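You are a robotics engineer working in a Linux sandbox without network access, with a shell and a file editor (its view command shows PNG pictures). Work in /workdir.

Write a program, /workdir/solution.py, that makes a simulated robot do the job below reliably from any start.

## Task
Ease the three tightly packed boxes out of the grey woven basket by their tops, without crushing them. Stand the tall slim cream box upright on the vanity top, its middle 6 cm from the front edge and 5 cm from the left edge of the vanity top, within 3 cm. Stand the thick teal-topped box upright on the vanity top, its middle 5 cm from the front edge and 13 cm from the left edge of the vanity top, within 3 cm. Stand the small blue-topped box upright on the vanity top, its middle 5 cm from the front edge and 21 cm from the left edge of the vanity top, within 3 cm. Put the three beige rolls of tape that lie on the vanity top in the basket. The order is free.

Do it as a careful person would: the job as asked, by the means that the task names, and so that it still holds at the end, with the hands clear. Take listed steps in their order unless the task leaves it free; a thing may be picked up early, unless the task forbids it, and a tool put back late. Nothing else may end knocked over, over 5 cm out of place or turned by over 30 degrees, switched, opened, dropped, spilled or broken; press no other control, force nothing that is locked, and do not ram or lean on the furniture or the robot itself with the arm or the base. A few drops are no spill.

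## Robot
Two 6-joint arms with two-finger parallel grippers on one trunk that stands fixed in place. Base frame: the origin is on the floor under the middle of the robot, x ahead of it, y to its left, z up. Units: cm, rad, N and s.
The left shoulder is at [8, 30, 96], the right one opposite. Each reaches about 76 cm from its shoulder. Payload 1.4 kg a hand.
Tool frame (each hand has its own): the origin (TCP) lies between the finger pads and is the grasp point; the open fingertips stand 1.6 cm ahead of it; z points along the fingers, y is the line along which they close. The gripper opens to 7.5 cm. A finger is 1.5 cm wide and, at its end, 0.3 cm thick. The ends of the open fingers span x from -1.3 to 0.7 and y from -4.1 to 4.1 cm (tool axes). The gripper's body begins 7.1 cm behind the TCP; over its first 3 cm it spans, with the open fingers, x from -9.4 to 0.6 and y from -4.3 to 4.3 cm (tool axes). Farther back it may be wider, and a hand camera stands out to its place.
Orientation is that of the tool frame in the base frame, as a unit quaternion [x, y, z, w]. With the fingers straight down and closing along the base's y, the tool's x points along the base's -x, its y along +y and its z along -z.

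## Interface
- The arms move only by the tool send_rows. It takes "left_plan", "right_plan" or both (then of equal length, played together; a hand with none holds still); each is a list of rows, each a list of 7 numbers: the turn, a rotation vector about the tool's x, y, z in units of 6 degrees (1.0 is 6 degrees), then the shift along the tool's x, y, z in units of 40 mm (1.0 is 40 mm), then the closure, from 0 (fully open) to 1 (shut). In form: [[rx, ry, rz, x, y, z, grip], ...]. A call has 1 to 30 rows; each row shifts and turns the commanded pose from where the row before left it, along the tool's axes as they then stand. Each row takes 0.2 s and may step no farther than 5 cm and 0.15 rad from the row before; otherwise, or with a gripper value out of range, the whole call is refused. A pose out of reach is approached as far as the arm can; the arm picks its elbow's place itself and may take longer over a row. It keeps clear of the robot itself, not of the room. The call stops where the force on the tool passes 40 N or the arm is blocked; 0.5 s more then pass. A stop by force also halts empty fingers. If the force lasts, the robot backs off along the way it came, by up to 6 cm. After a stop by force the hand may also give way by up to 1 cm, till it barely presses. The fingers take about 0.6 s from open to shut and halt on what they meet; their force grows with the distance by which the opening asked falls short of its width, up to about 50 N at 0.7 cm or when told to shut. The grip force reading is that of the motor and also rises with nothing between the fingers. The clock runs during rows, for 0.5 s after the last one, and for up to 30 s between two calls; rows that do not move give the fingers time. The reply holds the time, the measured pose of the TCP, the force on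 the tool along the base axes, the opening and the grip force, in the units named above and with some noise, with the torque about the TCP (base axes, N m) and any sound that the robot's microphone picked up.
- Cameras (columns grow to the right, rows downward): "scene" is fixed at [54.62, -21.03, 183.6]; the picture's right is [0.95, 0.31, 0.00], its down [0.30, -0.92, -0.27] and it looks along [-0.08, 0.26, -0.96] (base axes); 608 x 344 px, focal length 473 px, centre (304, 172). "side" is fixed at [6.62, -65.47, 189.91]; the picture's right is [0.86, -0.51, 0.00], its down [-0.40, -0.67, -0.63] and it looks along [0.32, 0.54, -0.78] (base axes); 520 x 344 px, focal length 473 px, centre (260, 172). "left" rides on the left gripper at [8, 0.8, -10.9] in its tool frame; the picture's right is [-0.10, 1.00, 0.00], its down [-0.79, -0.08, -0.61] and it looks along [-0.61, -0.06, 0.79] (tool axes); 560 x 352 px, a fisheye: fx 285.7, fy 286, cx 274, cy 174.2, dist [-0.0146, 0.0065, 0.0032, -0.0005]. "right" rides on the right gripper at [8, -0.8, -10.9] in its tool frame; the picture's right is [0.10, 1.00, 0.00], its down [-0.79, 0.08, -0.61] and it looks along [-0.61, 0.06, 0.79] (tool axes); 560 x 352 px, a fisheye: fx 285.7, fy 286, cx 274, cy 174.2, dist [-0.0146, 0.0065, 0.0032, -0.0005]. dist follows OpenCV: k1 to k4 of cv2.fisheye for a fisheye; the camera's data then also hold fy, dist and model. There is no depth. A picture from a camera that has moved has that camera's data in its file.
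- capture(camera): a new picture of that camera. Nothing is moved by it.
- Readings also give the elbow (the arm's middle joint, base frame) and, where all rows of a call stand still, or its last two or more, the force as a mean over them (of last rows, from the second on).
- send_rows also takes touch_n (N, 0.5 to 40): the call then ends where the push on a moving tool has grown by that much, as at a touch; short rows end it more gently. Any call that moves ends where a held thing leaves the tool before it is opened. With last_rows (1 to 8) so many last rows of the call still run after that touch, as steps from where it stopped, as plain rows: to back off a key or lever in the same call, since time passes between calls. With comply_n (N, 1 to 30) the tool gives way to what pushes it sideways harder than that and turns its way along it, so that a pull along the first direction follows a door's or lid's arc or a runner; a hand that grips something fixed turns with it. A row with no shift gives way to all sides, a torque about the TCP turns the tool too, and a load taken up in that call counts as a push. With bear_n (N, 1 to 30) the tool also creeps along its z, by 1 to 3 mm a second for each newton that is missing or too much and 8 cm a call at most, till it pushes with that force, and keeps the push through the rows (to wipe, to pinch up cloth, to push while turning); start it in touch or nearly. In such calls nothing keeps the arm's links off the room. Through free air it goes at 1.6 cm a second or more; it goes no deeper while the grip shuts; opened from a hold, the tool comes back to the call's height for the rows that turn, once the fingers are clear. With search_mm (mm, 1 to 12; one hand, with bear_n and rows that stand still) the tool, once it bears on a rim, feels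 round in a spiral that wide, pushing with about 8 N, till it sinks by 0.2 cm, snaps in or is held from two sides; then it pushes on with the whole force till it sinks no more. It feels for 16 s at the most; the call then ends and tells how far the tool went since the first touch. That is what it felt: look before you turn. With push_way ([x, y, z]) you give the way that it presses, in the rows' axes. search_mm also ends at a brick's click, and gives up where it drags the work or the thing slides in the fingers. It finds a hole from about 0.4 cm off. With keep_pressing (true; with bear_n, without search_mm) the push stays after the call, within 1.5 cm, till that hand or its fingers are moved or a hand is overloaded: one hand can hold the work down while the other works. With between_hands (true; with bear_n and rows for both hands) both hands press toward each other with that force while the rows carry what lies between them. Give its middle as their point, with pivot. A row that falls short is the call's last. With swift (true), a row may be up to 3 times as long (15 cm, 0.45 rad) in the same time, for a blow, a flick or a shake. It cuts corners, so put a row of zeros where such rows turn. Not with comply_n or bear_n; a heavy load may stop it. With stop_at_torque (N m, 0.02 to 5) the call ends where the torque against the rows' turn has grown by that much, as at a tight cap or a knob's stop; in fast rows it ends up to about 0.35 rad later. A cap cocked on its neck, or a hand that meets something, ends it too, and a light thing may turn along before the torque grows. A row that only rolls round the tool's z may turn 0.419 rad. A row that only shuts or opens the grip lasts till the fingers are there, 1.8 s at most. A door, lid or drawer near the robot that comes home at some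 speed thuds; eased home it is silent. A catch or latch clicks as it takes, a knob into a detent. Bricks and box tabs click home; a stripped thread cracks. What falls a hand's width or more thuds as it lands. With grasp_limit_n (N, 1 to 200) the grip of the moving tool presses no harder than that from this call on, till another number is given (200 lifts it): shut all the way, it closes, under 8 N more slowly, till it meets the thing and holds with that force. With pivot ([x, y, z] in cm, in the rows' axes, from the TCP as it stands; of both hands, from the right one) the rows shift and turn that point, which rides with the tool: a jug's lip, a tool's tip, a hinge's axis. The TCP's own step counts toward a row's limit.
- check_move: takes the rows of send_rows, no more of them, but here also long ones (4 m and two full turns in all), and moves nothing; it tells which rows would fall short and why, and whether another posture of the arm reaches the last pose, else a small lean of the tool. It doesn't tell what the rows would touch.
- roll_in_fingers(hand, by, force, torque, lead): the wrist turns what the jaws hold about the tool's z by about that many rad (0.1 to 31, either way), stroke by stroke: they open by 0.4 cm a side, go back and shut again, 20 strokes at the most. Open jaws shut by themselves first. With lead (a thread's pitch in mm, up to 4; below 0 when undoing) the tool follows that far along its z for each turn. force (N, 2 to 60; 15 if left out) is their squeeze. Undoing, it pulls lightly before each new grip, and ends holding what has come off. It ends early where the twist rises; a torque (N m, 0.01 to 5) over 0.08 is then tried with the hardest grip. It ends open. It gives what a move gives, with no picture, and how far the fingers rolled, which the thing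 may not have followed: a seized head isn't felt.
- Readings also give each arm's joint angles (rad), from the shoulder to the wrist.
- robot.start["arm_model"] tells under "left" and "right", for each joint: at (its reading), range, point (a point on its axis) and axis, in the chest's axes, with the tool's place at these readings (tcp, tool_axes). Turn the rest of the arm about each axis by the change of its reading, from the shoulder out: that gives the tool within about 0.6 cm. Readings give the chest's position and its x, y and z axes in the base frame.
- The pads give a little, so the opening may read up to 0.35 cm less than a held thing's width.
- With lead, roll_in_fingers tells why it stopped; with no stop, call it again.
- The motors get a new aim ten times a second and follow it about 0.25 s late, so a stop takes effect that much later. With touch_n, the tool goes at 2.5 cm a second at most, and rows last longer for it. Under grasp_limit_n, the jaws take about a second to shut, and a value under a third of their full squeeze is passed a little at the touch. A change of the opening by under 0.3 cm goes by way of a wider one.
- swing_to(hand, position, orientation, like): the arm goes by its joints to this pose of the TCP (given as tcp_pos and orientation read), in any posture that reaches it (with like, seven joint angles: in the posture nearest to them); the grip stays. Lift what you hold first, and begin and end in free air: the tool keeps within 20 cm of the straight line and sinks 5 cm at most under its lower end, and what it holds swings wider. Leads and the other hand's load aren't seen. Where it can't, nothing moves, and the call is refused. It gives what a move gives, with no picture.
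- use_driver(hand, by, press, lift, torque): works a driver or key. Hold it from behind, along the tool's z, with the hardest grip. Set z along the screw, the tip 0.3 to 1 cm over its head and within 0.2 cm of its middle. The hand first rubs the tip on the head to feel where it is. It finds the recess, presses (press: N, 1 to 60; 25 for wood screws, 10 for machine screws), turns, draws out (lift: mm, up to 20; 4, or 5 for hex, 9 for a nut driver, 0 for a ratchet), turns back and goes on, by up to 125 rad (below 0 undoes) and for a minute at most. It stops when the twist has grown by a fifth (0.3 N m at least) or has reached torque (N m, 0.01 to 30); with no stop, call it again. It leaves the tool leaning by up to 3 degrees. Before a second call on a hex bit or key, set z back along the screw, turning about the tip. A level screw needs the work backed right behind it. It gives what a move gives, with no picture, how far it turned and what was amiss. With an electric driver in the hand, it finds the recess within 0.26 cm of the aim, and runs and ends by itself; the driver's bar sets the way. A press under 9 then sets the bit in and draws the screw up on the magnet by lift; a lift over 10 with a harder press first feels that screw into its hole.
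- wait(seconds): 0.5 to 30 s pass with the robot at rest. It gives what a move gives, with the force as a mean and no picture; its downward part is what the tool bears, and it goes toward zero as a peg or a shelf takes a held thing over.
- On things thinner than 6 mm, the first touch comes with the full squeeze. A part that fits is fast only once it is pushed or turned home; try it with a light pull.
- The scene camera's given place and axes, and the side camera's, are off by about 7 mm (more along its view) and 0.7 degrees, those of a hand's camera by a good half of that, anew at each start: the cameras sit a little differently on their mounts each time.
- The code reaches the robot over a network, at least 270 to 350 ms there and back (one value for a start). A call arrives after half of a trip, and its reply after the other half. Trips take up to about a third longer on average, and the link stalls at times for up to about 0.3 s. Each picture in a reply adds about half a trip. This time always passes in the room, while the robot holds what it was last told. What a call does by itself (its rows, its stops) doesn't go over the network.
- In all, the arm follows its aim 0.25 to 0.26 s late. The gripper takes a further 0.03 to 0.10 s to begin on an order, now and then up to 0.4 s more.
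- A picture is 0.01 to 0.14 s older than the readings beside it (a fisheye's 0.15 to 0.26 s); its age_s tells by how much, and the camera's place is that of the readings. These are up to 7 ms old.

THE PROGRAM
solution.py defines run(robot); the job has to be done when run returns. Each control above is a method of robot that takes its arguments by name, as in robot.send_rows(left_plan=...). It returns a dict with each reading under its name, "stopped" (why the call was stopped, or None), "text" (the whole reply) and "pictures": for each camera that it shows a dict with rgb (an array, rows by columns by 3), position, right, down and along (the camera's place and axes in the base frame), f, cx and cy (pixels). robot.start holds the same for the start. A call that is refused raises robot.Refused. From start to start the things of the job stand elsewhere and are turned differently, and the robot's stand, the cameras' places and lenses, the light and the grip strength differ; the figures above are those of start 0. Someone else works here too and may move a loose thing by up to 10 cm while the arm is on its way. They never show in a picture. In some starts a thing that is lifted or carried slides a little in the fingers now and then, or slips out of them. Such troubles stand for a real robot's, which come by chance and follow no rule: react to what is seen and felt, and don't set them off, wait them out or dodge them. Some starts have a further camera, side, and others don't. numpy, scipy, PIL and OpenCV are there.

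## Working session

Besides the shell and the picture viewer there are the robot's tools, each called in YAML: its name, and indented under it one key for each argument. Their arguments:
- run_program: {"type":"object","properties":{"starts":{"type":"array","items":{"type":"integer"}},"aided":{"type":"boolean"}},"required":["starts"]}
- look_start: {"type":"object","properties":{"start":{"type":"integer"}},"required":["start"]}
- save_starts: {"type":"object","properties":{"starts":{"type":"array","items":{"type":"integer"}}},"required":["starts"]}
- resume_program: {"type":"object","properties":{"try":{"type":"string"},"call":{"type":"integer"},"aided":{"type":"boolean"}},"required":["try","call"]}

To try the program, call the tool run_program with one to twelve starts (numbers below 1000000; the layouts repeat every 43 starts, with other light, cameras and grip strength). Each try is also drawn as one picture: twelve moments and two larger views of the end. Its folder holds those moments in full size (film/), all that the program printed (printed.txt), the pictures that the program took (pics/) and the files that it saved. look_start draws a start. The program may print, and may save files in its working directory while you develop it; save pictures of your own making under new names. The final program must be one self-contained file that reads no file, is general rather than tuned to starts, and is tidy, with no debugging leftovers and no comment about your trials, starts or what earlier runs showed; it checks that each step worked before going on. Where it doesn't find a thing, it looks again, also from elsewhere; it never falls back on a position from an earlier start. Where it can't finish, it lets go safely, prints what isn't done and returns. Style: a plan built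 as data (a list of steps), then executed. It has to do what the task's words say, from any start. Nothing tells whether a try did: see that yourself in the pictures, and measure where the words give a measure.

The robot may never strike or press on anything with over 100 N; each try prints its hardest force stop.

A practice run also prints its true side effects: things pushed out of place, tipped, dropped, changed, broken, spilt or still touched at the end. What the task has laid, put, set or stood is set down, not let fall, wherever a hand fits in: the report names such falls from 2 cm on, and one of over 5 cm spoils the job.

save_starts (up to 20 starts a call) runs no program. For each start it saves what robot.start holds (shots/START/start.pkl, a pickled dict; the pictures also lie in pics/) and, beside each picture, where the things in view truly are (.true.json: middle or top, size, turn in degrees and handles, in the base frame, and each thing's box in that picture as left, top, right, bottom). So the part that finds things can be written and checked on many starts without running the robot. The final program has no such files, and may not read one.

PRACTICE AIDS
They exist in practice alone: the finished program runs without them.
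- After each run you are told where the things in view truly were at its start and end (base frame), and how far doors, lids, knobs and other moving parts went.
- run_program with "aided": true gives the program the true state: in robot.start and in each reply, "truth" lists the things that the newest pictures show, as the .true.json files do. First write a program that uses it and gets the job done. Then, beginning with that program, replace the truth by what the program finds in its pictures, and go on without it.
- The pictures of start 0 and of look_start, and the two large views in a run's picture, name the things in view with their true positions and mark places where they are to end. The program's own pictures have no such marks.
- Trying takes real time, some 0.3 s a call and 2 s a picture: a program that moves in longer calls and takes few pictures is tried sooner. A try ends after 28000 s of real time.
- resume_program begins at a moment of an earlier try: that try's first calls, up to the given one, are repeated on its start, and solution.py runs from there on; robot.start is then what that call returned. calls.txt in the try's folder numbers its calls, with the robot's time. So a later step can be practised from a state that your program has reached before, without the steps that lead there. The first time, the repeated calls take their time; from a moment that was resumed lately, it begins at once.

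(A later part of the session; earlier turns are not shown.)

```bash
cd /workdir && cat src/a_base.py src/b_hand.py
```

```text
"""Unpack three boxes from a basket on a vanity top and put three rolls of tape in it.

The fixed cameras give a model of the scene. Before each close move the working hand's own
camera is matched to that model, which tells where the fingers truly are. The left hand stands
the boxes; the rolls are put in by whichever hand gets lower into the basket.
Lengths are in cm and angles in rad, but for the hand's heading and tilt (degrees).
"""
import copy
import itertools
from typing import NamedTuple

import cv2
import numpy as np
from scipy.spatial.transform import Rotation

TOP = 85.0                    # height of the vanity top
SLAB, NOSE = 3.4, 1.5         # its thickness, and the radius of its rounded front edge
WALL_JOINT = 1.1              # how far the wall's tiles and sealant stand over its left edge
BASKET = (10.8, 12.8, 8.8)    # outer size
BASKET_WALL = 0.4
ROLL = (5.16, 5.16, 1.6)
ROLL_HOLE = 1.21              # radius
BOXES = {"cream": (8.8, 3.0, 18.2), "teal": (9.0, 5.3, 14.8), "blue": (6.2, 2.4, 9.8)}
ROLLS = ("roll 1", "roll 2", "roll 3")
UP = np.array([0.0, 0.0, 1.0])


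class Trouble(Exception):
    """A step did not work out."""


# ---------------------------------------------------------------- geometry

def turn(vector):
    return Rotation.from_rotvec(vector).as_matrix()


def turn_vector(matrix):
    return Rotation.from_matrix(matrix).as_rotvec()


def about(axis, angle):
    """Rotation about a base axis, for one angle or many."""
    return turn(np.multiply.outer(angle, np.eye(3)[axis]))


def nearest_rotation(columns):
    u, _, vt = np.linalg.svd(np.array(columns, float).T)
    return u @ vt


def aim(heading, tilt):
    """Tool orientation with level jaws, the fingers tilted from straight down toward the heading."""
    return about(2, np.radians(heading)) @ about(1, -np.radians(tilt)) @ np.diag([-1.0, 1.0, -1.0])


def patch(a, b, c, d, step):
    """Points on the four-sided face that spans from edge a-b to edge c-d."""
    a, b, c, d = np.array([a, b, c, d], float)
    m = int(max(np.linalg.norm(b - a), np.linalg.norm(d - c)) / step) + 2
    n = int(max(np.linalg.norm(c - a), np.linalg.norm(d - b)) / step) + 2
    return np.linspace(np.linspace(a, b, m), np.linspace(c, d, m), n).reshape(-1, 3)


def segment(a, b, step):
    """Points on a straight edge, and its direction at each."""
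    a, b = np.array([a, b], float)
    length = np.linalg.norm(b - a)
    n = max(2, int(length / step))
    return a + ((np.arange(n) + 0.5) / n)[:, None] * (b - a), np.tile((b - a) / length, (n, 1))


def join(parts):
    return tuple(np.concatenate(column) for column in zip(*parts))


def stack(poses):
    return tuple(np.array(part) for part in zip(*poses))


def box_distance(points, half):
    d = np.abs(points) - half
    return np.sqrt((np.maximum(d, 0) ** 2).sum(-1)) + np.minimum(d.max(-1), 0)


def between(a, b, step=1.0, angle=0.08):
    """Poses on the straight way from pose a to pose b, without a."""
    spin = turn_vector(b[1] @ a[1].T)
    n = int(max(np.linalg.norm(b[0] - a[0]) / step, np.linalg.norm(spin) / angle)) + 1
    s = np.arange(1, n + 1)[:, None] / n
    return a[0] + s * (b[0] - a[0]), turn(s * spin) @ a[1]


def through(poses, step=1.0, angle=0.08):
    return join([between(a, b, step, angle) for a, b in zip(poses, poses[1:])])


def apart(a, b):
    """How unlike two poses are, a turn counting as the way that it takes the wrist."""
    return np.hypot(np.linalg.norm(a[0] - b[0]), 12 * np.linalg.norm(a[1] - b[1]))


def shifted(pose, by):
    return pose[0] + by, pose[1]


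class Thing:
    """A box, a roll or the basket: its size, its pose and how well that is known."""

    def __init__(self, name, kind, size, pos, yaw=0.0):
        self.name, self.kind = name, kind
        self.half = np.array(size, float) / 2
        self.pos, self.R = np.array(pos, float), about(2, yaw)
        self.doubt = 0.4

    @property
    def yaw(self):
        return np.arctan2(self.R[1, 0], self.R[0, 0])

    @property
    def top(self):
        return self.pos[2] + np.abs(self.R[2]) @ self.half

    @property
    def foot(self):
        return 2 * self.pos[2] - self.top

    def at(self, pos, R=None):
        other = Thing(self.name, self.kind, 2 * self.half, pos)
        other.R = self.R if R is None else R
        return other

    def place(self, points):
        return points @ self.R.T + self.pos

    def local(self, points):
        return (points - self.pos) @ self.R

    def distance(self, points):
        q = self.local(points)
        if self.kind == "roll":
            return box_distance(np.stack([np.hypot(q[..., 0], q[..., 1]), q[..., 2]], -1), self.half[1:])
        outside = box_distance(q, self.half)
        if self.kind == "box":
            return outside
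        hollow = self.half + [-BASKET_WALL, -BASKET_WALL, 20]
        return np.maximum(outside, -box_distance(q - (20 + BASKET_WALL) * UP, hollow))

    def skin(self):
        """Points on its sides, in its own frame."""
        n = 20 if self.kind == "roll" else 4
        a = (np.arange(n + 1) + 0.5) * 2 * np.pi / n
        ring = np.c_[np.cos(a), np.sin(a), np.ones(n + 1)] * self.half
        if self.kind != "roll":
            ring[:, :2] *= np.sqrt(2)
        flip = np.array([1, 1, -1])
        return np.concatenate([patch(p, q, p * flip, q * flip, 1.5) for p, q in zip(ring, ring[1:])])


def vanity_at(front, left):
    return Thing("vanity", "vanity", (50, 100, SLAB), (front + 25, left - 50, TOP - SLAB / 2))


class World:
    """The vanity top, and the things on it by name."""

    def __init__(self, vanity, things):
        self.vanity = vanity
        self.things = {thing.name: thing for thing in things}

    @property
    def front(self):
        return self.vanity.pos[0] - self.vanity.half[0]

    @property
    def left(self):
        return self.vanity.pos[1] + self.vanity.half[1]

    def __getitem__(self, name):
        if name not in self.things:
            raise Trouble(f"the {name} is not to be seen")
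        return self.things[name]

    def __iter__(self):
        return iter(self.things.values())

    def without(self, *names):
        return World(self.vanity, [thing for thing in self if thing.name not in names])

    def including(self, *things):
        return World(self.vanity, [*self, *things])

    def in_basket(self, thing):
        basket = self.things.get("basket")
        return basket is not None and bool((np.abs(basket.local(thing.pos)[:2]) < basket.half[:2] - 0.5).all())

    def distances(self, points):
        """For the fixed parts and each thing: its kind and its distance from the points."""
        q = points - [self.front, self.left, TOP]
        yield "top", box_distance(q - [50, 0, -50], np.array([50, 200, 50]))
        yield "wall", np.minimum(box_distance(q - [48, 49.2, -27.2], np.full(3, 50)),
                                 box_distance(q - [53, 50.3, 0], np.array([50, 50, 45])))
        oval = np.hypot((q[..., 0] - 26.5) / 23.5, (q[..., 1] + 49.7) / 26.7)
        yield "basin", np.hypot(np.maximum((oval - 1) * 25 + 1.8, 0), np.maximum(q[..., 2], 0)) - 1.9
        for thing in self:
            packed = thing.kind == "box" and self.in_basket(thing)
            yield "packed" if packed else thing.kind, thing.distance(points)


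# ---------------------------------------------------------------- the arm's build

SIGN = {"left": 1, "right": -1}
JOINTS = [0, 1, 3, 4, 5, 6]   # the readings that belong to real joints
UPPER_ARM, FOREARM, FOREARM_BEND = 26.4, np.hypot(24.5, 6.0), np.arctan2(6.0, 24.5)
WRIST_LINK, WRIST_TO_TCP = 7.4, np.array([4.4, 0.0, 16.63])
WRIST_AXES = np.array([[0, 0, 1.0], [0, 1, 0], [-1, 0, 0]])
LIMITS = np.array([[-2.58, 3.01], [-1.53, 2.05], [0.04, 3.05], [-1.53, 1.53], [0.04, 3.10], [-2.05, 2.05]])
STRETCH = 51.2                # from shoulder to wrist, with the elbow still a little bent
TIP = np.array([0.72, 0.0, 1.6])   # the fingertips' lower corner in the tool frame
OPEN = 7.5


def shoulder(side):
    return np.array([6.0, 30.0 * SIGN[side], 96.0])


def inverse(side, p, R):
    """Joint angles for many tool poses, and how far each stretches the arm."""
    sign = SIGN[side]
    wrist = p - R @ WRIST_TO_TCP - shoulder(side)
    swing = np.arctan2(wrist[:, 1], wrist[:, 0])
    local = about(2, -swing) @ R
    yaw = np.arcsin(np.clip(local[:, 1, 2], -1, 1))
    pitch = np.arctan2(-local[:, 2, 2], local[:, 0, 2])
    r = np.hypot(wrist[:, 0], wrist[:, 1]) - 2 - WRIST_LINK * np.cos(pitch)
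    h = wrist[:, 2] + WRIST_LINK * np.sin(pitch)
    stretch = np.hypot(r, h)
    bend = np.arccos(np.clip((stretch ** 2 - UPPER_ARM ** 2 - FOREARM ** 2) / (2 * UPPER_ARM * FOREARM), -1, 0.993))
    lean = np.arctan2(r, h) - np.arctan2(FOREARM * np.sin(bend), UPPER_ARM + FOREARM * np.cos(bend))
    elbow = bend + FOREARM_BEND
    rest = (about(1, pitch) @ about(2, yaw) @ WRIST_AXES).transpose(0, 2, 1) @ local
    roll = np.arctan2(rest[:, 1, 0], rest[:, 0, 0])
    q = [-sign * swing, lean, elbow, pitch - lean - elbow + np.pi / 2, np.pi / 2 + sign * yaw, -sign * roll]
    return np.stack(q, 1), stretch


def forward(side, q):
    """Tool poses for many sets of joint angles."""
    sign = SIGN[side]
    fore = q[:, 1] + q[:, 2] - FOREARM_BEND
    pitch = q[:, 1] + q[:, 2] + q[:, 3] - np.pi / 2
    r = 2 + UPPER_ARM * np.sin(q[:, 1]) + FOREARM * np.sin(fore) + WRIST_LINK * np.cos(pitch)
    h = UPPER_ARM * np.cos(q[:, 1]) + FOREARM * np.cos(fore) - WRIST_LINK * np.sin(pitch)
    swing = -sign * q[:, 0]
    R = (about(2, swing) @ about(1, pitch) @ about(2, sign * (q[:, 4] - np.pi / 2))
         @ WRIST_AXES @ about(2, -sign * q[:, 5]))
    return shoulder(side) + np.c_[r * np.cos(swing), r * np.sin(swing), h] + R @ WRIST_TO_TCP, R


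def mirrored(points, side):
    """Points of the left hand, as that hand has them."""
    return points * np.array([1, SIGN[side], 1])


def finger_points():
    """One finger's surface, its pad at y = 0. Sections: z, upper x, thickness below and above."""
    sections = [(1.6, -0.75, 0.3, 0.3), (-1.45, -2.8, 0.62, 0.4), (-5.2, -5.3, 2.3, 0.5), (-7.1, -6.0, 2.3, 2.0)]
    rings = [[(0.72, 0, z), (0.72, low, z), (x, high, z), (x, 0, z)] for z, x, low, high in sections]
    faces = [patch(a[i], a[i - 1], b[i], b[i - 1], 1.0) for a, b in zip(rings, rings[1:]) for i in range(4)]
    return np.unique(np.concatenate(faces).round(2), axis=0)


def body_balls():
    """The gripper's body, motor, wrist and camera as balls: x, y, z and radius."""
    faces = [patch((0.65, -4.3, -7.1), (0.65, 4.3, -7.1), (0.65, -4.3, -10), (0.65, 4.3, -10), 1.5),
             patch((0.65, -4.3, -7.1), (0.65, 4.3, -7.1), (-9.4, -4.3, -7.1), (-9.4, 4.3, -7.1), 2.2)]
    faces += [patch((0.65, y, -7.1), (-9.4, y, -7.1), (0.65, y, -10), (-9.4, y, -10), 1.7) for y in (-4.3, 4.3)]
    plate = np.concatenate(faces)
    return np.concatenate([np.c_[plate, np.zeros(len(plate))],
                           [[-4.4, 0, z, 3.4] for z in (-12, -14.5, -17, -20)],
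                           [[x, 0.4, -12.5, 1.0] for x in np.arange(-1, 8, 1.2)],
                           [[8.7, 0.8, -11.9, 1.7]]])


FINGER, BODY = finger_points(), body_balls()


def hand_balls(side, gap):
    finger = FINGER + [0, gap / 2, 0]
    fingers = np.r_[finger, finger * [1, -1, 1]]
    return np.r_[np.c_[fingers, np.zeros(len(fingers))], BODY * [1, SIGN[side], 1, 1]]


# ---------------------------------------------------------------- moving a hand

PLAY = np.radians([0.25, 0.72, 0.45, 0.45, 0.42, 0.28])   # how far friction holds each joint back


class Hand:
    """Moves one hand along true poses, making up for friction and for the readings' error."""

    def __init__(self, robot, side):
        self.robot, self.side = robot, side
        self.error = np.zeros(6)   # true pose less read pose: shift and turn
        self.sightings = []        # poses at which the camera has told the error, and that error
        self.mount = None          # the camera's true pose in the tool frame
        self.play = PLAY           # what the joints trail by, against their way
        self.sag = np.zeros(6)     # and what they trail by either way
        self.closure = 0.0
        self.empty_sag = self.sag  # the same before it took up its load
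        self.held = None           # the thing in the fingers, in the tool frame
        self.read(robot.start)
        self.command = self.reading

    def read(self, reply):
        self.reading = (np.array(reply[self.side + "_tcp_pos"], float),
                        Rotation.from_quat(reply[self.side + "_orientation"]).as_matrix())
        self.gap = reply[self.side + "_finger_gap"]
        self.elbow = np.array(reply[self.side + "_elbow"], float)

    @property
    def pose(self):
        return self.reading[0] + self.error[:3], turn(self.error[3:]) @ self.reading[1]

    def in_tool_frame(self, thing):
        p, R = self.pose
        return thing.at((thing.pos - p) @ R, R.T @ thing.R)

    @property
    def load(self):
        """The held thing, in the room."""
        p, R = self.pose
        return self.held.at(p + R @ self.held.pos, R @ self.held.R)

    def usual_error(self, pose):
        """The error to expect at a pose, from that seen at like poses."""
        if not self.sightings:
            return self.error
        weights = [(1 + (apart(pose, seen) / 6) ** 2) ** -2 for seen, _ in self.sightings]
        return np.average([error for _, error in self.sightings], 0, weights)

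    def joints(self, p, R):
        return inverse(self.side, p - self.error[:3], turn(-self.error[3:]) @ R)

    def reaches(self, p, R, spare=0.0):
        q, stretch = self.joints(p, R)
        room = 0.03 + 0.08 * spare
        return (stretch < STRETCH - spare) & (q > LIMITS[:, 0] + room).all(1) & (q < LIMITS[:, 1] - room).all(1)

    def send(self, rows, **options):
        for i in range(0, len(rows), 30):
            try:
                reply = self.robot.send_rows(**{self.side + "_plan": rows[i:i + 30]}, **options)
            except self.robot.Refused as refusal:
                raise Trouble(f"a move was refused: {refusal}")
            self.read(reply)
            if reply["stopped"]:
                self.command = self.reading
                raise Trouble(f"a move was stopped: {reply['stopped']}")

    def move(self, *poses, speed=2.0, free=True):
        """Go through the poses at speed cm a row, through free air unless told otherwise. Gives what is left of the way."""
        start, before = self.pose, self.error
        if self.sightings and min(apart(poses[-1], start), apart(poses[-1], self.sightings[-1][0])) > 8:
            self.error = self.usual_error(poses[-1])
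        p, R = join([stack([start]), through([start, *poses], speed, 0.03 * min(speed + 0.6, 3))])
        errors = np.linspace(before, self.error, len(p))
        q, stretch = inverse(self.side, p - errors[:, :3], turn(-errors[:, 3:]) @ R)
        if stretch[1:].max() > STRETCH + 1.0 or (q[1:] < LIMITS[:, 0] - 0.02).any() or (q[1:] > LIMITS[:, 1] + 0.02).any():
            self.error = before
            raise Trouble("the way leads out of reach")
        way = np.clip(np.diff(q, axis=0) / np.radians(0.06), -1, 1)
        commands = [self.command, *zip(*forward(self.side, q[1:] + self.play * way + self.sag))]
        commands = [self.command, *zip(*through(commands, 4.5, 0.14))]
        self.command = commands[-1]
        self.send([[*map(float, turn_vector(a[1].T @ b[1]) / np.radians(6)),
                    *map(float, a[1].T @ (b[0] - a[0]) / 4), self.closure] for a, b in zip(commands, commands[1:])])
        left = poses[-1][0] - self.pose[0]
        if free and np.linalg.norm(left / [1.3, 1.3, 3.0]) > 1:
            self.move(shifted(self.pose, -left / np.linalg.norm(left)), free=False)
            raise Trouble("the hand was held back")
        if free:
            short = q[-1] - self.joints(*stack([self.pose]))[0][0]
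            self.sag = np.clip(self.sag + 0.35 * short, -0.04, 0.04)
            self.play = np.clip(self.play + 0.25 * short * way[-1], 0.4 * PLAY, 2 * PLAY)
        return left

    def settle(self, pose, within=0.15, speed=1.0):
        """Go to the pose and correct what is left."""
        for _ in range(4):
            left = np.linalg.norm(pose[0] - self.pose[0])
            if left < within and np.linalg.norm(turn_vector(pose[1] @ self.pose[1].T)) < 0.015:
                break
            self.move(pose, speed=speed)
        return np.linalg.norm(pose[0] - self.pose[0])

    def open_to(self, gap, rows=1):
        closure = float(np.clip(1 - gap / OPEN, 0, 1))
        steps = np.linspace(1 - self.gap / OPEN, closure, rows + 1)[1:].clip(0, 1)
        self.closure = closure
        self.send([[0.0] * 6 + [float(c)] for c in (*steps, closure)])

    def shut(self, force):
        self.closure = 1.0
        self.send([[0.0] * 6 + [1.0]] * 4, grasp_limit_n=force)


# ---------------------------------------------------------------- planning

MARGIN = {"box": 0.7, "packed": 0.3, "basket": 0.3, "roll": 0.3, "wall": 0.5, "basin": 0.2, "top": 0.1}


def loaded_balls(hand, gap, held):
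    skin = np.zeros((0, 3)) if held is None else held.place(held.skin())
    return np.r_[hand_balls(hand.side, gap), np.c_[skin, np.zeros(len(skin))]]


def room(hand, world, p, R, gap, held=None, low=False):
    """For each pose, the least distance of the hand and its load from anything, beyond the margin.

    With low, the fingertips are meant to come close to the vanity top.
    """
    balls = loaded_balls(hand, gap, held)
    least = np.empty(len(p))
    for i in range(0, len(p), 64):
        points = p[i:i + 64, None] + balls[:, :3] @ R[i:i + 64].transpose(0, 2, 1)
        least[i:i + 64] = np.min([((d - balls[:, 3]).min(1) - MARGIN[kind]) * (6 if low and kind == "top" else 1)
                                  for kind, d in world.distances(points)], 0)
    return least


def headroom(hand, world, p, R, gap, held):
    """For each pose, how far below it the hand and its load can get when they come straight down."""
    balls = loaded_balls(hand, gap, held)
    balls = balls[balls[:, 0] > -4.5]
    cell, corner = 0.15, np.array([world.front - 25, world.left - 60])
    floor = np.dstack([np.moveaxis(np.indices((450, 450)), 0, -1) * cell + corner, np.zeros((450, 450))])
    sink = np.full(len(p), np.inf)
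    for radius in np.unique(balls[:, 3]):
        heights = np.where(floor[..., 0] > world.front - 1 - radius, TOP + 1.0, 0.0)
        heights[floor[..., 1] > world.left - 2 - radius] = 200
        for thing in world:
            margin = MARGIN[thing.kind] + 0.25
            over = thing.distance(floor + thing.pos[2] * UP) < margin + radius
            heights[over] = np.maximum(heights[over], thing.top + margin)
        points = p[:, None] + balls[balls[:, 3] == radius, :3] @ R.transpose(0, 2, 1)
        i, j = np.moveaxis(np.rint((points[..., :2] - corner) / cell).astype(int).clip(0, 449), -1, 0)
        sink = np.minimum(sink, (points[..., 2] - radius - heights[i, j]).min(1))
    return sink


def route(hand, world, goal):
    """The shortest of a set of ways to the goal that keeps well clear of everything."""
    start, gap, held = hand.pose, hand.gap, hand.held
    asides = [np.array([-back, 0.0, up]) for back in (0, 4, 9, 15) for up in (0, 2, 4, 9, 15)]
    ways = [[start, shifted(start, a), shifted(goal, b), goal] for a in asides for b in asides]
    ways.sort(key=lambda way: sum(np.linalg.norm(b[0] - a[0]) for a, b in zip(way, way[1:])))
    ends = room(hand, world, *stack([start, goal]), gap, held)
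    slack = np.clip(STRETCH - hand.joints(*stack([start, goal]))[1].max() - 0.1, -0.6, 0.0)
    best = (-np.inf, None)
    for way in ways:
        way = [b for a, b in zip(way, way[1:]) if apart(a, b) > 1e-6] or [goal]
        p, R = through([start, *way], 1.1, 0.1)
        if not hand.reaches(p, R, slack).all():
            continue
        wanted = np.minimum(ends[0] + 0.15 * np.linalg.norm(p - start[0], axis=1),
                            ends[1] + 0.15 * np.linalg.norm(p - goal[0], axis=1))
        free = room(hand, world, p, R, gap, held)
        if (free > np.minimum(wanted, 0) - 0.2).all():
            best = max(best, ((free - np.minimum(wanted, 1.5)).min(), way), key=lambda choice: choice[0])
        if best[0] > -0.15:
            break
    if best[1] is None:
        raise Trouble("there is no free way")
    return best[1]


def grasp_pose(thing, heading, tilt, ahead, height):
    """The pose whose fingertip corner lies that far ahead of the thing's middle, at that height."""
    R = aim(heading, tilt)
    tip = thing.pos + about(2, np.radians(heading)) @ [ahead, 0, 0]
    return np.array([tip[0], tip[1], height]) - R @ TIP, R


def carried(pose, thing, target):
    """Where the hand must go from this pose to bring the thing it holds to the target's pose."""
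    spin = target.R @ thing.R.T
    return target.pos + spin @ (pose[0] - thing.pos), spin @ pose[1]


def backed(pose, distance, slope):
    """The pose drawn back toward the wrist, on a line that climbs at slope degrees."""
    level = pose[1][:, 2] - pose[1][:, 0]
    level = level * [1, 1, 0] / np.hypot(level[0], level[1])
    return shifted(pose, distance * (UP * np.sin(np.radians(slope)) - level * np.cos(np.radians(slope))))
```

```bash
cd /workdir && cat src/c_see.py src/d_find.py
```

```text
# ---------------------------------------------------------------- pictures

def sample(image, uv):
    """The image's values at many pixel positions; zero outside it."""
    flat = np.nan_to_num(uv.reshape(-1, 2), nan=-99).clip(-99, 9999).astype(np.float32)
    padded = np.concatenate([flat, np.zeros((-len(flat) % 1024, 2), np.float32)]).reshape(-1, 1024, 2)
    values = cv2.remap(image, padded, None, cv2.INTER_LINEAR, borderMode=cv2.BORDER_CONSTANT)
    return values.reshape(-1, *image.shape[2:])[:len(flat)].reshape(*uv.shape[:-1], *image.shape[2:])


class View:
    """One picture with its lens, its camera's pose and its colour edges."""

    def __init__(self, picture):
        self.rgb = np.asarray(picture["rgb"])
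        self.pose = (np.array(picture["position"], float),
                     nearest_rotation([picture["right"], picture["down"], picture["along"]]))
        self.focal = np.array([picture["f"], picture.get("fy", picture["f"])])
        self.centre = np.array([picture["cx"], picture["cy"]])
        self.fisheye = picture.get("dist") if picture.get("model") == "fisheye" else None
        self.free = np.ones(self.rgb.shape[:2], np.float32)   # zero where the hand is in the way
        image = cv2.GaussianBlur(np.sqrt(self.rgb.astype(np.float32) / 255 + 0.02), (0, 0), 0.9)
        image = np.dstack([image.mean(2), 1.5 * np.diff(image, axis=2)])
        self.gx = cv2.Sobel(image, cv2.CV_32F, 1, 0, scale=1 / 8)
        self.gy = cv2.Sobel(image, cv2.CV_32F, 0, 1, scale=1 / 8)
        xx, yy, xy = (self.gx ** 2).sum(2), (self.gy ** 2).sum(2), (self.gx * self.gy).sum(2)
        self.grain = max(float(np.sqrt(np.percentile(xx + yy, 35))), 0.0012)
        self.lie = cv2.GaussianBlur(np.dstack([xx - yy, 2 * xy]) / (xx + yy + (4 * self.grain) ** 2)[..., None], (0, 0), 0.8)
        red, green, blue = cv2.split(np.log(cv2.GaussianBlur(self.rgb.astype(np.float32), (0, 0), 0.6) + 3))
        tint = np.dstack([green, red - green, blue - green])
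        self.tint = tint - np.median(tint[::4, ::4], (0, 1))
        self.likenesses = {}

    def pixels(self, points, pose=None):
        eye, R = pose or self.pose
        v = (points - eye) @ R
        if self.fisheye is None:
            return self.centre + self.focal * v[..., :2] / v[..., 2:]
        r = np.hypot(v[..., 0], v[..., 1]) + 1e-9
        angle = np.arctan2(r, v[..., 2])
        bent = angle * np.polyval([*self.fisheye[::-1], 1], angle ** 2)
        return self.centre + self.focal * v[..., :2] * (bent / r)[..., None]

    def edges(self, points, directions, pose=None):
        """Where edge points show, and the edge's normal in the picture at each."""
        uv = self.pixels(points, pose)
        d = self.pixels(points + 0.02 * directions, pose) - uv
        d /= np.linalg.norm(d, axis=-1, keepdims=True) + 1e-12
        return uv, np.stack([d[..., 1], -d[..., 0]], -1)

    def match(self, uv, normal):
        """From -1 to 1: how well the picture has edges with these normals at these places."""
        lie = sample(self.lie, uv)
        nx, ny = normal[..., 0], normal[..., 1]
        return (lie[..., 0] * (nx ** 2 - ny ** 2) + lie[..., 1] * 2 * nx * ny) * sample(self.free, uv)

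    def nearest_edges(self, uv, normal, reach):
        """How far along its normal each point is from a fitting edge, and how clear that edge is."""
        steps = np.arange(-reach - 1, reach + 1.01, 0.5)
        along = np.c_[-normal[:, 1], normal[:, 0]]
        where = (uv[:, None, None] + steps[:, None, None] * normal[:, None, None]
                 + np.array([-1.5, 0, 1.5])[:, None] * along[:, None, None])
        gx, gy = sample(self.gx, where).mean(2), sample(self.gy, where).mean(2)
        across, lengthwise = (np.linalg.norm(gx * d[:, None, :1] + gy * d[:, None, 1:], axis=2) for d in (normal, along))
        before, here, after = across[:, :-2], across[:, 1:-1], across[:, 2:]
        clear = np.maximum(here - 1.5 * lengthwise[:, 1:-1] - self.grain, 0)
        clear = clear / (clear + 5 * self.grain) * ((here > before) & (here >= after))
        best = np.argmax(clear * np.exp(-(steps[1:-1] / reach) ** 2), 1)
        before, here, after, clear = (a[np.arange(len(uv)), best] for a in (before, here, after, clear))
        peak = np.clip(0.25 * (before - after) / np.minimum(before - 2 * here + after, -1e-9), -0.25, 0.25)
        return steps[1:-1][best] + peak, clear

    def fit(self, edges_of, x, doubt, reaches, blur=2.0):
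        """Adjust the numbers x, zero but for their doubt, till edges_of(x) lie on the picture's edges."""
        doubt, unit = np.array(doubt, float), np.eye(len(x))
        for reach in reaches:
            uv, normal = edges_of(x)
            offset, clear = self.nearest_edges(uv, normal, reach)
            slope = np.stack([((edges_of(x + 0.01 * doubt * e)[0] - uv) * normal).sum(1) * 100 for e in unit], 1)
            step = np.zeros(len(x))
            for _ in range(5):
                weight = clear / (1 + ((offset - slope @ step) / (0.3 * reach)) ** 2) / blur ** 2
                firmness = slope.T @ (slope * weight[:, None]) + unit
                step = np.linalg.solve(firmness, slope.T @ (weight * offset) - x / doubt)
            x = x + step * doubt
        return x, doubt * np.sqrt(np.diag(np.linalg.inv(firmness)))

    def visible(self, thing, others, spacing=4.0):
        """The thing's edges that this picture can show, in the thing's frame, and their share of its outline."""
        eye = self.pose[0]
        points, directions = outline(thing, eye, spacing * np.linalg.norm(thing.pos - eye) / self.focal[0])
        shown = self.shows(thing.place(points), [t for t in others if t.name != thing.name])
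        points, directions = points[shown], directions[shown]
        apart = np.sort(np.unique(np.rint(self.pixels(thing.place(points)) / (0.6 * spacing)), axis=0, return_index=True)[1])
        return points[apart], directions[apart], shown.sum() / max(len(shown), 1)

    def shows(self, points, things):
        eye, R = self.pose
        shown = ((points - eye) @ R[:, 2] > 1) & (sample(self.free, self.pixels(points)) > 0.99)
        for thing in things:
            shown &= ~hides(thing, eye, points)
        return shown


def seen_half(thing):
    """Half the size that shows; the basket's size counts the bumps of its weave."""
    return thing.half - ([0.2, 0.07, 0.02] if thing.kind == "basket" else 0)


def hides(thing, eye, points):
    """Which points the thing hides from the eye."""
    half = seen_half(thing) - 0.03
    if thing.kind == "vanity" and eye[2] < TOP + 0.8:
        half = half + 0.35 * UP
    slabs = [(-half, half)]
    if thing.kind == "basket":
        slabs = [(-half, np.where(e, BASKET_WALL - half, half)) for e in np.eye(3)]
        slabs += [(np.where(e, half - BASKET_WALL, -half), half) for e in np.eye(3)[:2]]
    origin, rays = thing.local(eye), (points - eye) @ thing.R + 1e-9
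    end = 1 - 0.15 / np.linalg.norm(rays, axis=1)
    hidden = np.zeros(len(points), bool)
    for low, high in slabs:
        a, b = (low - origin) / rays, (high - origin) / rays
        near, far = np.minimum(a, b).max(1), np.maximum(a, b).min(1)
        if thing.kind == "roll":
            a, b = (rays[:, :2] ** 2).sum(1), rays[:, :2] @ origin[:2]
            root = np.sqrt(np.maximum(b * b - a * (origin[:2] @ origin[:2] - half[0] ** 2), 0))
            near, far = np.maximum(near, (-b - root) / a), np.minimum(far, (-b + root) / a)
        hidden |= (near < far) & (near < end) & (far > 0)
    return hidden


def outline(thing, eye, step):
    """Points and directions of the edges that the thing itself does not hide, in its own frame."""
    half, parts = seen_half(thing), []
    if thing.kind == "roll":
        origin = thing.local(eye)
        face = half[2] if origin[2] > 0 else -half[2]
        for radius, z in ((half[0], face), (ROLL_HOLE, face), (half[0], -face)):
            a = np.linspace(0, 2 * np.pi, max(12, int(6.3 * radius / step)), endpoint=False)
            parts.append((np.c_[radius * np.cos(a), radius * np.sin(a), z + 0 * a], np.c_[-np.sin(a), np.cos(a), 0 * a]))
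        spread = np.arccos(min(1.0, half[0] / (np.hypot(origin[0], origin[1]) + 1e-9)))
        for a in np.arctan2(origin[1], origin[0]) + np.array([-spread, spread]):
            rim = half[0] * np.array([np.cos(a), np.sin(a)])
            parts.append(segment([*rim, 0.2 - half[2]], [*rim, half[2] - 0.2], step))
    else:
        for axis, u, v in itertools.product(range(3), (-1, 1), (-1, 1)):
            middle, reach = np.roll([0, u, v], axis) * half, np.eye(3)[axis] * (half - 0.15)
            parts.append(segment(middle - reach, middle + reach, step))
    points, directions = join(parts)
    shown = ~hides(thing, eye, thing.place(points))
    return points[shown], directions[shown]


def lattice(*axes):
    """All combinations of values from -reach to reach, for pairs of reach and step."""
    ranges = [np.arange(-round(reach / step), round(reach / step) + 1) * step for reach, step in axes]
    return np.stack(np.meshgrid(*ranges, indexing="ij"), -1).reshape(-1, len(axes))


def level_lattice(reach, step):
    """Shifts along the vanity top."""
    return lattice((reach, step), (reach, step), (0, 1))


# ---------------------------------------------------------------- the hand's camera

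MOUNT = (np.array([8.0, 0.8, -10.91]),
         nearest_rotation([[-0.0982, 0.9952, 0.0], [-0.787, -0.0777, -0.6122], [-0.6092, -0.06, 0.7908]]))
# The left hand's open fingers as that camera has them, in the tool frame: inner and outer edge of each, and a slide.
FINGER_EDGES = [np.array(line) for line in (
    [[-4.07, 3.75, -3.23], [-2.8, 3.75, -1.04], [-1.73, 3.75, 0.7], [-0.74, 3.75, 1.8], [-0.18, 3.75, 1.86]],
    [[0.73, 3.91, 1.01], [0.74, 4.35, -1.41], [0.65, 5.94, -5.0], [0.53, 6.05, -6.95]],
    [[-4.65, -3.75, -4.44], [-2.93, -3.75, -1.9], [-1.58, -3.75, 0.07], [-0.41, -3.75, 1.36], [0.47, -3.75, 1.39]],
    [[0.74, -4.0, 0.97], [0.81, -4.37, -1.47], [0.89, -5.99, -5.58], [0.82, -6.05, -6.19]],
    [[0.66, 2.48, -6.4], [0.67, 0.44, -6.4]])]


def nudged(pose, change):
    return pose[0] + change[:3], turn(change[3:]) @ pose[1]


def find_mount(view, side):
    """The camera's true pose on the hand, from how it shows the open fingers."""
    usual = mirrored(MOUNT[0], side), mirrored(MOUNT[1].T, side).T * [SIGN[side], 1, 1]
    lines = [mirrored(line, side) for line in FINGER_EDGES]
    points, directions = join([segment(a, b, 0.2) for line in lines for a, b in zip(line, line[1:])])
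    shifts = lattice((1.3, 0.1), (1.0, 0.1), (1.4, 0.2))
    normal = view.edges(points[::2], directions[::2], usual)[1]
    scores = view.match(view.pixels(points[::2] - shifts[:, None], usual), normal).mean(1)
    change, _ = view.fit(lambda x: view.edges(points, directions, nudged(usual, x)),
                         np.r_[shifts[scores.argmax()], 0, 0, 0], [0.4] * 3 + [0.005] * 3, (4, 3, 2, 2), blur=1.0)
    return nudged(usual, change)


def mask_hand(view, hand):
    """Leave out of the view the hand itself and the lens's dark corners."""
    inward = np.array([0, (OPEN - hand.gap) / 2, 0])
    shapes = [np.r_[[[-5.5, 3.75, -5.6]], *FINGER_EDGES[:2], [[-4, 6.05, -7.6], [-7, 4, -9]]] - inward,
              np.r_[[[-5.5, -3.75, -5.6]], *FINGER_EDGES[2:4], [[0.8, -6.05, -7], [-4, -6.05, -7.6], [-7, -4, -9]]] + inward,
              np.array([[0.66, 6, -6.4], [0.66, 0.1, -6.4], [-5, 0.1, -7.5], [-5, 6, -7.5]]) - inward,
              np.array([[-1.4, 4.4, -9.5], [-1.4, 4.4, -7.1], [-1.4, -4.4, -7.1], [-1.4, -4.4, -9.5],
                        [-6, -4.4, -12], [-6, 4.4, -12]])]
    rows, columns = np.indices(view.free.shape)
    hidden = (np.hypot(columns - view.centre[0], rows - view.centre[1]) > 300).astype(np.uint8)
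    for shape in shapes:
        rim = np.concatenate([np.linspace(a, b, 6) for a, b in zip(shape, np.roll(shape, -1, 0))])
        cv2.fillPoly(hidden, [np.round(view.pixels(mirrored(rim, hand.side), hand.mount)).astype(np.int32)], 1)
    hidden[[0, -1]] = hidden[:, [0, -1]] = 1
    view.free = 1 - cv2.dilate(hidden, np.ones((9, 9), np.uint8)).astype(np.float32)


def camera_pose(hand, change=np.zeros(6)):
    p, R = nudged(hand.pose, change)
    return p + R @ hand.mount[0], R @ hand.mount[1]


def correct(hand, change):
    hand.error = np.r_[hand.error[:3] + change[:3], turn_vector(turn(change[3:]) @ turn(hand.error[3:]))]


def room_edges(view, things):
    """All visible edges of these things, in the room's frame."""
    parts = [(thing, *view.visible(thing, things)[:2]) for thing in things]
    return join([(thing.place(points), directions @ thing.R.T) for thing, points, directions in parts])


def first_bearing(hand, view, things):
    """Find the hand's error roughly, while nothing is known of it."""
    points, directions = (part[::2] for part in room_edges(view, things))
    eye, R = view.pose
    best = (-1.0, None)
    for depth, spin in lattice((1.5, 1.5), (0.09, 0.03)):
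        spins = turn(lattice((0.15, 0.007), (0.15, 0.007)) @ R[:, :2].T) @ turn(spin * R[:, 2])
        place = eye + depth * R[:, 2]
        normal = view.edges(points, directions, (place, turn(spin * R[:, 2]) @ R))[1]
        scores = view.match(view.pixels((points - place) @ spins + eye), normal).mean(1)
        if scores.max() > best[0]:
            best = (scores.max(), place, spins[scores.argmax()])
    score, place, spin = best
    p = hand.pose[0]
    correct(hand, np.r_[place - p - spin @ (eye - p), turn_vector(spin)])
    view.pose = camera_pose(hand)
    return score


def edges_in_view(view, things, blockers=()):
    """Each thing that the view should show, with its visible edges."""
    parts = [(thing, *view.visible(thing, [*things, *blockers])[:2]) for thing in things]
    return [part for part in parts if len(part[1]) >= 12]


def align(view, parts, pose_of, change, doubt, target=None):
    """Fit the camera's pose, pose_of(change), and the things' poses to the picture.

    Gives the change, or None if nothing fits, and for each thing how well its edges were found.
    """
    def edges_of(x):
        moved = [(thing.at(thing.pos + [dx, dy, 0], about(2, dyaw) @ thing.R), points, directions)
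                 for (thing, points, directions), (dx, dy, dyaw) in zip(parts, x[6:].reshape(-1, 3))]
        return view.edges(*join([(t.place(points), directions @ t.R.T) for t, points, directions in moved]), pose_of(x[:6]))

    x, doubts = [change], [np.repeat(doubt, 3)]
    shifts = level_lattice(1.5, 0.1)
    far = np.linalg.norm(shifts, axis=1)
    for thing, points, directions in parts:
        shift, spread = np.zeros(3), thing.doubt
        if len(points) >= 30 and (thing.name == target or thing.doubt > 0.45):
            normal = view.edges(thing.place(points), directions @ thing.R.T, pose_of(change))[1]
            scores = view.match(view.pixels(thing.place(points) + shifts[:, None], pose_of(change)), normal).mean(1) - 0.05 * far
            if scores.max() > max(0.3, scores[far < 0.15].max() + 0.05):
< truncated 74 characters > far[scores.argmax()])
        x.append(shift)
        doubts.append([spread, spread, 1e-4 if thing.kind == "roll" else 0.1 * spread])
    x, left = view.fit(edges_of, np.concatenate(x), np.concatenate(doubts), (2.5, 2, 1.5, 1.5) if view.fisheye is None else (6, 4, 3, 2, 2))
    found = np.split(view.match(*edges_of(x)), np.cumsum([len(points) for _, points, _ in parts])[:-1])
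    scores = {thing.name: part.sum() / (len(part) + 8) for (thing, _, _), part in zip(parts, found)}
    if np.concatenate(found).mean() < 0.3:
        return None, dict.fromkeys(scores, 0.0)
    for (thing, _, _), (dx, dy, dyaw), spread in zip(parts, x[6:].reshape(-1, 3), left[6:].reshape(-1, 3)):
        if scores[thing.name] > 0.3:
            thing.pos, thing.R = thing.pos + [dx, dy, 0], about(2, dyaw) @ thing.R
            thing.doubt = max(0.15, spread[:2].max())
    return x[:6], scores


def register(hand, view, things, blockers=(), target=None, doubt=(0.35, 0.012)):
    """Match a picture of the hand's camera to the things; correct the hand's error and their poses."""
    parts = edges_in_view(view, things, [*blockers, hand.load] if hand.held else blockers)
    if not parts:
        return {}
    last, hand.error = hand.error, hand.usual_error(hand.pose)
    points, directions = (a[::2] for a in join([(t.place(points), directions @ t.R.T) for t, points, directions in parts]))
    shifts = lattice((2.0, 0.1), (2.0, 0.1), (1.2, 0.4)) @ view.pose[1].T
    scores = view.match(view.pixels(points - shifts[:, None]), view.edges(points, directions)[1]).sum(1) / (len(points) + 25)
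    spread = 0.25 + 0.025 * min([30, *(apart(hand.pose, seen) for seen, _ in hand.sightings)])
    change = last - hand.error
    change[:3] += shifts[np.argmax(scores - 0.02 * (((change[:3] + shifts) / spread) ** 2).sum(1))]
    change, scores = align(view, parts, lambda x: camera_pose(hand, x), change, doubt, target)
    if change is None:
        hand.error = last
    else:
        correct(hand, change)
        hand.sightings.append((hand.pose, hand.error))
    view.pose = camera_pose(hand)
    return scores


def register_load(hand, view, things):
    """Find how the held thing lies now: it can slide and swivel between the pads. Gives how well that fits."""
    view, down = copy.copy(view), -hand.pose[1][2] * [1, 0, 1]
    view.pose, blockers = hand.mount, [hand.in_tool_frame(thing) for thing in things]

    def moved(x):
        spin = about(1, x[2])
        return hand.held.at(spin @ hand.held.pos + x[0] * down + x[1] * np.cross(down, [0, 1, 0]), spin @ hand.held.R)

    best = (-np.inf, None)
    for slide, swivel in itertools.product(np.arange(0, 4.5, 1.0), np.radians(np.arange(-24, 25, 3))):
        tries = lattice((0.5, 0.08), (1.2, 0.2), (0, 1)) + [slide, 0, swivel]
        thing = moved([slide, 0, swivel])
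        points, directions, _ = view.visible(thing, blockers, 6.0)
        if len(points) >= 15:
            uv = view.pixels(thing.place(points) + (tries[:, :1] - slide)[:, None] * down
                             + tries[:, 1:2, None] * np.cross(down, [0, 1, 0]))
            found = view.match(uv, view.edges(thing.place(points), directions @ thing.R.T)[1])
            scores = found.sum(1) / (len(points) + 15) - np.abs(tries) @ [0.01, 0.04, 0.2]
            best = max(best, (scores.max(), tries[scores.argmax()]), key=lambda pair: pair[0])
    if best[0] < 0.25:
        return 0.0
    points, directions, _ = view.visible(moved(best[1]), blockers)

    def edges_of(x):
        thing = moved(best[1] + x[:3])
        return view.edges(thing.place(points) + [0, x[3], 0], directions @ thing.R.T)

    x, _ = view.fit(edges_of, np.zeros(4), [0.3, 0.3, 0.04, 0.1], (3, 2, 2))
    score = view.match(*edges_of(x)).mean()
    if score > 0.28:
        hand.held = moved(best[1] + x[:3])
    return score


# ---------------------------------------------------------------- the fixed cameras

def mask_arm(view, hand):
    """Leave the forearm and the hand out of a fixed camera's view."""
    p, R = hand.pose
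    balls = loaded_balls(hand, hand.gap, hand.held)
    forearm = np.linspace(p - R @ WRIST_TO_TCP, hand.elbow, 12)
    points, radii = np.r_[p + balls[:, :3] @ R.T, forearm], np.r_[balls[:, 3] + 1.2, np.full(12, 6.0)]
    sizes = radii * view.focal[0] / np.linalg.norm(points - view.pose[0], axis=1)
    for (u, v), size in zip(view.pixels(points).clip(-999, 9999), sizes):
        cv2.circle(view.free, (int(u), int(v)), int(size) + 1, 0.0, -1)


def bring_in_line(view, things):
    """Correct a fixed camera's pose so that it shows the things where they are taken to be. Gives the fit."""
    points, directions = room_edges(view, things)
    if len(points) < 40:
        return 0.0
    shifts = level_lattice(4, 0.2)
    scores = view.match(view.pixels(points - shifts[:, None]), view.edges(points, directions)[1]).mean(1)
    change, _ = view.fit(lambda x: view.edges(points, directions, nudged(view.pose, x)),
                         np.r_[shifts[scores.argmax()], 0, 0, 0], [1.5] * 3 + [0.01] * 3, (3, 2, 2, 1.5), blur=1.0)
    view.pose = nudged(view.pose, change)
    return view.match(*view.edges(points, directions)).mean()


def refine(view, things):
    """Correct the things' poses by a fixed camera's picture."""
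    parts = edges_in_view(view, things)
    return align(view, parts, lambda x: nudged(view.pose, x), np.zeros(6), (0.05, 0.0005))[1] if parts else {}

# ---------------------------------------------------------------- finding things

# The colour of a thing's top against the picture's usual colour, and how far it may differ:
# brightness, red and blue, as logarithms.
TINTS = {"cream": ((0.6, -0.06, 0.02), (0.3, 0.09, 0.09)),
         "teal": ((0.2, -0.85, 0.14), (0.4, 0.3, 0.12)),
         "blue": ((-0.1, -0.4, 0.55), (0.5, 0.3, 0.25)),
         "roll": ((0.48, 0.02, -0.1), (0.3, 0.08, 0.08)),
         "basket": ((-0.8, -0.12, 0.12), (0.6, 0.1, 0.1))}
# What rises across the top's front edge (the doors are bluer) and across its left edge (the sealant is
# lighter, the tiles are redder): the part of the colour, over what distance either way, and by how much.
BEYOND_THE_TOP = ([(2, 0.5, 0.2)], [(0, 0.3, 0.5), (1, 1.5, 0.15)])
FOUND = {"box": 0.33, "basket": 0.27, "roll": 0.45}   # the least evidence for a thing to count as found
GONE = 0.17                                           # and the most for it to count as gone


def model(name):
    """The named thing, standing on the vanity top."""
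    kind = "box" if name in BOXES else name.split()[0]
    size = BOXES.get(name, BASKET if kind == "basket" else ROLL)
    return Thing(name, kind, size, [0, 0, TOP + size[2] / 2])


def likeness(view, thing):
    """From 0 to 1: how much each pixel has the colour of the thing's top."""
    key = thing.name.split()[0]
    if key not in view.likenesses:
        colour, spread = TINTS[key]
        view.likenesses[key] = np.exp(-0.5 * (((view.tint - colour) / spread) ** 2).sum(2)).astype(np.float32)
    return view.likenesses[key]


def marks(thing):
    """Points on the thing's top, and points just off it, in its own frame."""
    x, y, z = thing.half
    a = np.arange(16) * np.pi / 8
    ring = np.c_[np.cos(a), np.sin(a)]
    if thing.kind == "roll":
        on, off = ring * (x + ROLL_HOLE) / 2, np.r_[ring * 0.4 * ROLL_HOLE, ring * (x + 1)]
    else:
        on = lattice((x - 0.5, (x - 0.5) / 3), (y - 0.4, (y - 0.4) / 2))
        off = ring / np.abs(ring).max(1, keepdims=True) * [x + 0.9, y + 0.9]
    return [np.c_[points, np.full(len(points), z)] for points in (on, off)]


def evidence(views, group, others, shifts):
    """How much of the things' edges and colours the pictures show at each shift, and how much they could show."""
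    shown, showable = np.zeros(len(shifts)), 0.0
    for view, thing in itertools.product(views, group):
        blockers = [other for other in [*group, *others] if other.name != thing.name]
        points, directions, share = view.visible(thing, blockers, 3.0)
        if len(points) < 8:
            continue
        normal = view.edges(thing.place(points), directions @ thing.R.T)[1]
        score = view.match(view.pixels(thing.place(points) + shifts[:, None]), normal).mean(1)
        top = thing.place(marks(thing)[0])
        top = top[view.shows(top, blockers)]
        if len(top) >= 5 and view.pose[0][2] > thing.top + 5:
            colour = sample(likeness(view, thing), view.pixels(top + shifts[:, None])).mean(1)
            score = score * np.clip(0.2 + 1.3 * colour, 0, 1)
        elif view.fisheye is None:
            continue
        shown, showable = shown + share * score, showable + share
    return shown, showable


def best_near(views, group, others, reach, step, turns):
    """Shift the things together, and turn them about the first, to where they fit best.

    Gives a figure to compare fits by, the evidence, and the things.
    """
    shifts = level_lattice(reach, step)
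    best = (-np.inf, 0.0, group)
    for spin in about(2, np.radians(turns)):
        turned = [thing.at(group[0].pos + spin @ (thing.pos - group[0].pos), spin @ thing.R) for thing in group]
        shown, showable = evidence(views, turned, others, shifts)
        i = shown.argmax()
        if shown[i] - 0.2 * showable > best[0]:
            best = (shown[i] - 0.2 * showable, shown[i] / (showable + 0.1), [t.at(t.pos + shifts[i]) for t in turned])
    return best


def proposals(views, thing, others, centre, reach, count):
    """The poses around the centre at which the pictures have most of the thing's colour and shape."""
    spots = level_lattice(reach, 0.6) + [*centre[:2], thing.pos[2]]
    for other in others:
        if thing.kind in (other.kind, "roll"):
            inside = box_distance(other.local(spots)[:, :2], other.half[:2] * (0.7 if other.kind == "roll" else 1))
            spots = spots[inside > 0.5 * thing.half[1]]
    spins = about(2, np.radians([0.0] if thing.kind == "roll" else np.arange(-90, 90, 15)))
    scores = np.zeros((len(spins), len(spots)))
    for view in views:
        like = likeness(view, thing) * view.free
        for other in others:
            if other.kind == "box":
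                cv2.fillConvexPoly(like, cv2.convexHull(view.pixels(other.place(other.skin())).astype(np.int32)), 0.3)
        for i, spin in enumerate(spins):
            for points, weight in zip(marks(thing), (1.0, -0.7)):
                scores[i] += weight * sample(like, view.pixels(spots[:, None] + points @ spin.T)).mean(1)
    for _ in range(count):
        i, j = np.unravel_index(scores.argmax(), scores.shape)
        yield thing.at(spots[j], spins[i])
        scores[:, np.linalg.norm(spots - spots[j], axis=1) < 2.0] = -9


def seek(views, group, others, centre, reach):
    """Search around the centre for things that go with the first of them. Gives the evidence and the things."""
    lead, fits = group[0], []
    others = [other for other in others if all(other.name != thing.name for thing in group)]
    for guess in proposals(views, lead, others, centre, reach, 6):
        spin = about(2, (guess.yaw - lead.yaw + np.pi / 2) % np.pi - np.pi / 2)
        moved = [thing.at(guess.pos + spin @ (thing.pos - lead.pos), spin @ thing.R) for thing in group]
        fits.append(best_near(views, moved, others, 1.6, 0.2, [0.0] if lead.kind == "roll" else np.arange(-12, 13, 3.0)))
    return max(fits, key=lambda fit: fit[0])[1:]


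def is_gone(views, thing, others):
    """Whether the pictures show that the thing is not where it is taken to be."""
    shifts = level_lattice(2.4, 0.15)
    shown, showable = evidence(views, [thing], others, shifts)
    here = shown[np.linalg.norm(shifts, axis=1) < 0.8].max()
    return showable > 0.4 and here < max(GONE * showable, 0.7 * shown.max())


def packed(order, teal):
    """The basket with the boxes side by side in it in this order, around the teal one. That comes first."""
    widths = np.array([BOXES[name][1] for name in order]) + 0.25
    across = dict(zip(order, np.cumsum(widths) - widths / 2 - widths.sum() / 2), basket=0.0)
    group = [model(name) for name in ("teal", "cream", "blue", "basket")]
    return [thing.at(teal.pos + teal.R[:, 1] * (across[thing.name] - across["teal"])
                     + (thing.half[2] - teal.half[2] - BASKET_WALL * (thing.kind == "basket")) * UP, teal.R) for thing in group]


def seek_basket(view):
    """Search all that the arm can reach for the packed basket. Gives the evidence and the things."""
    teal = model("teal")
    teal.pos[2] += BASKET_WALL
    guesses = [best_near([view], [guess], [], 1.6, 0.2, np.arange(-12, 13, 4.0))
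               for guess in proposals([view], teal, [], np.array([62.0, 0.0]), 42, 3)]
    teal = max(guesses, key=lambda fit: fit[0])[2][0]
    fits = [best_near([view], packed(order, teal), [], 3.0, 0.3, np.arange(-90, 90, 6.0)) for order in itertools.permutations(BOXES)]
    _, score, group = best_near([view], max(fits, key=lambda fit: fit[0])[2], [], 0.6, 0.1, np.arange(-4, 4.1, 1.0))
    return score, group


def vanity_edge(vanity, eye, axis):
    """Points on the outline of the rounded front edge (axis 0) or on the joint with the wall (axis 1)."""
    x, y, z = vanity.half
    if axis == 1:
        return vanity.place(segment([2 - x, y - WALL_JOINT, z], [30 - x, y - WALL_JOINT, z], 0.6)[0])
    centre = np.array([NOSE - x, NOSE - z])
    to_eye = vanity.local(eye)[::2] - centre
    grazing = np.arctan2(to_eye[1], to_eye[0]) + np.arccos(min(1.0, NOSE / np.linalg.norm(to_eye)))
    nose = centre + NOSE * np.array([np.cos(grazing), np.sin(grazing)])
    return vanity.place(segment([nose[0], y - 50, nose[1]], [nose[0], y - 2, nose[1]], 0.6)[0])


def seek_vanity(views, things):
    """Find the front edge and the joint with the wall by how the colour changes there. Gives the evidence and the top."""
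    spots = np.array([thing.pos for thing in things])
    vanity, scores = vanity_at(spots[:, 0].min() - 7, spots[:, 1].max() + 15), [0.0, 0.0]
    for reach, (axis, outward) in itertools.product((11.0, 2.0), enumerate(np.diag([-1.0, 1.0, 0.0])[:2])):
        shifts = np.arange(-reach, reach, 0.1)[:, None] * outward
        shown, showable = 0.0, 15
        for view in views:
            points = vanity_edge(vanity, view.pose[0], axis) + shifts[:, None]
            free = view.shows(points.reshape(-1, 3), things).reshape(len(shifts), -1)
            free &= (view.pose[0] - points) @ outward > 12 if axis == 0 else True
            for channel, width, rise in BEYOND_THE_TOP[axis]:
                inside, beyond = (sample(view.tint, view.pixels(points + way * outward))[..., channel] for way in (-width, width))
                shown = shown + (np.clip((beyond - inside) / rise, -1, 1) * free).sum(1) / len(BEYOND_THE_TOP[axis])
            showable = showable + free.sum(1)
        best = np.argmax(shown / showable)
        vanity, scores[axis] = vanity.at(vanity.pos + shifts[best]), np.max(shown / showable)
    return min(scores), vanity
```

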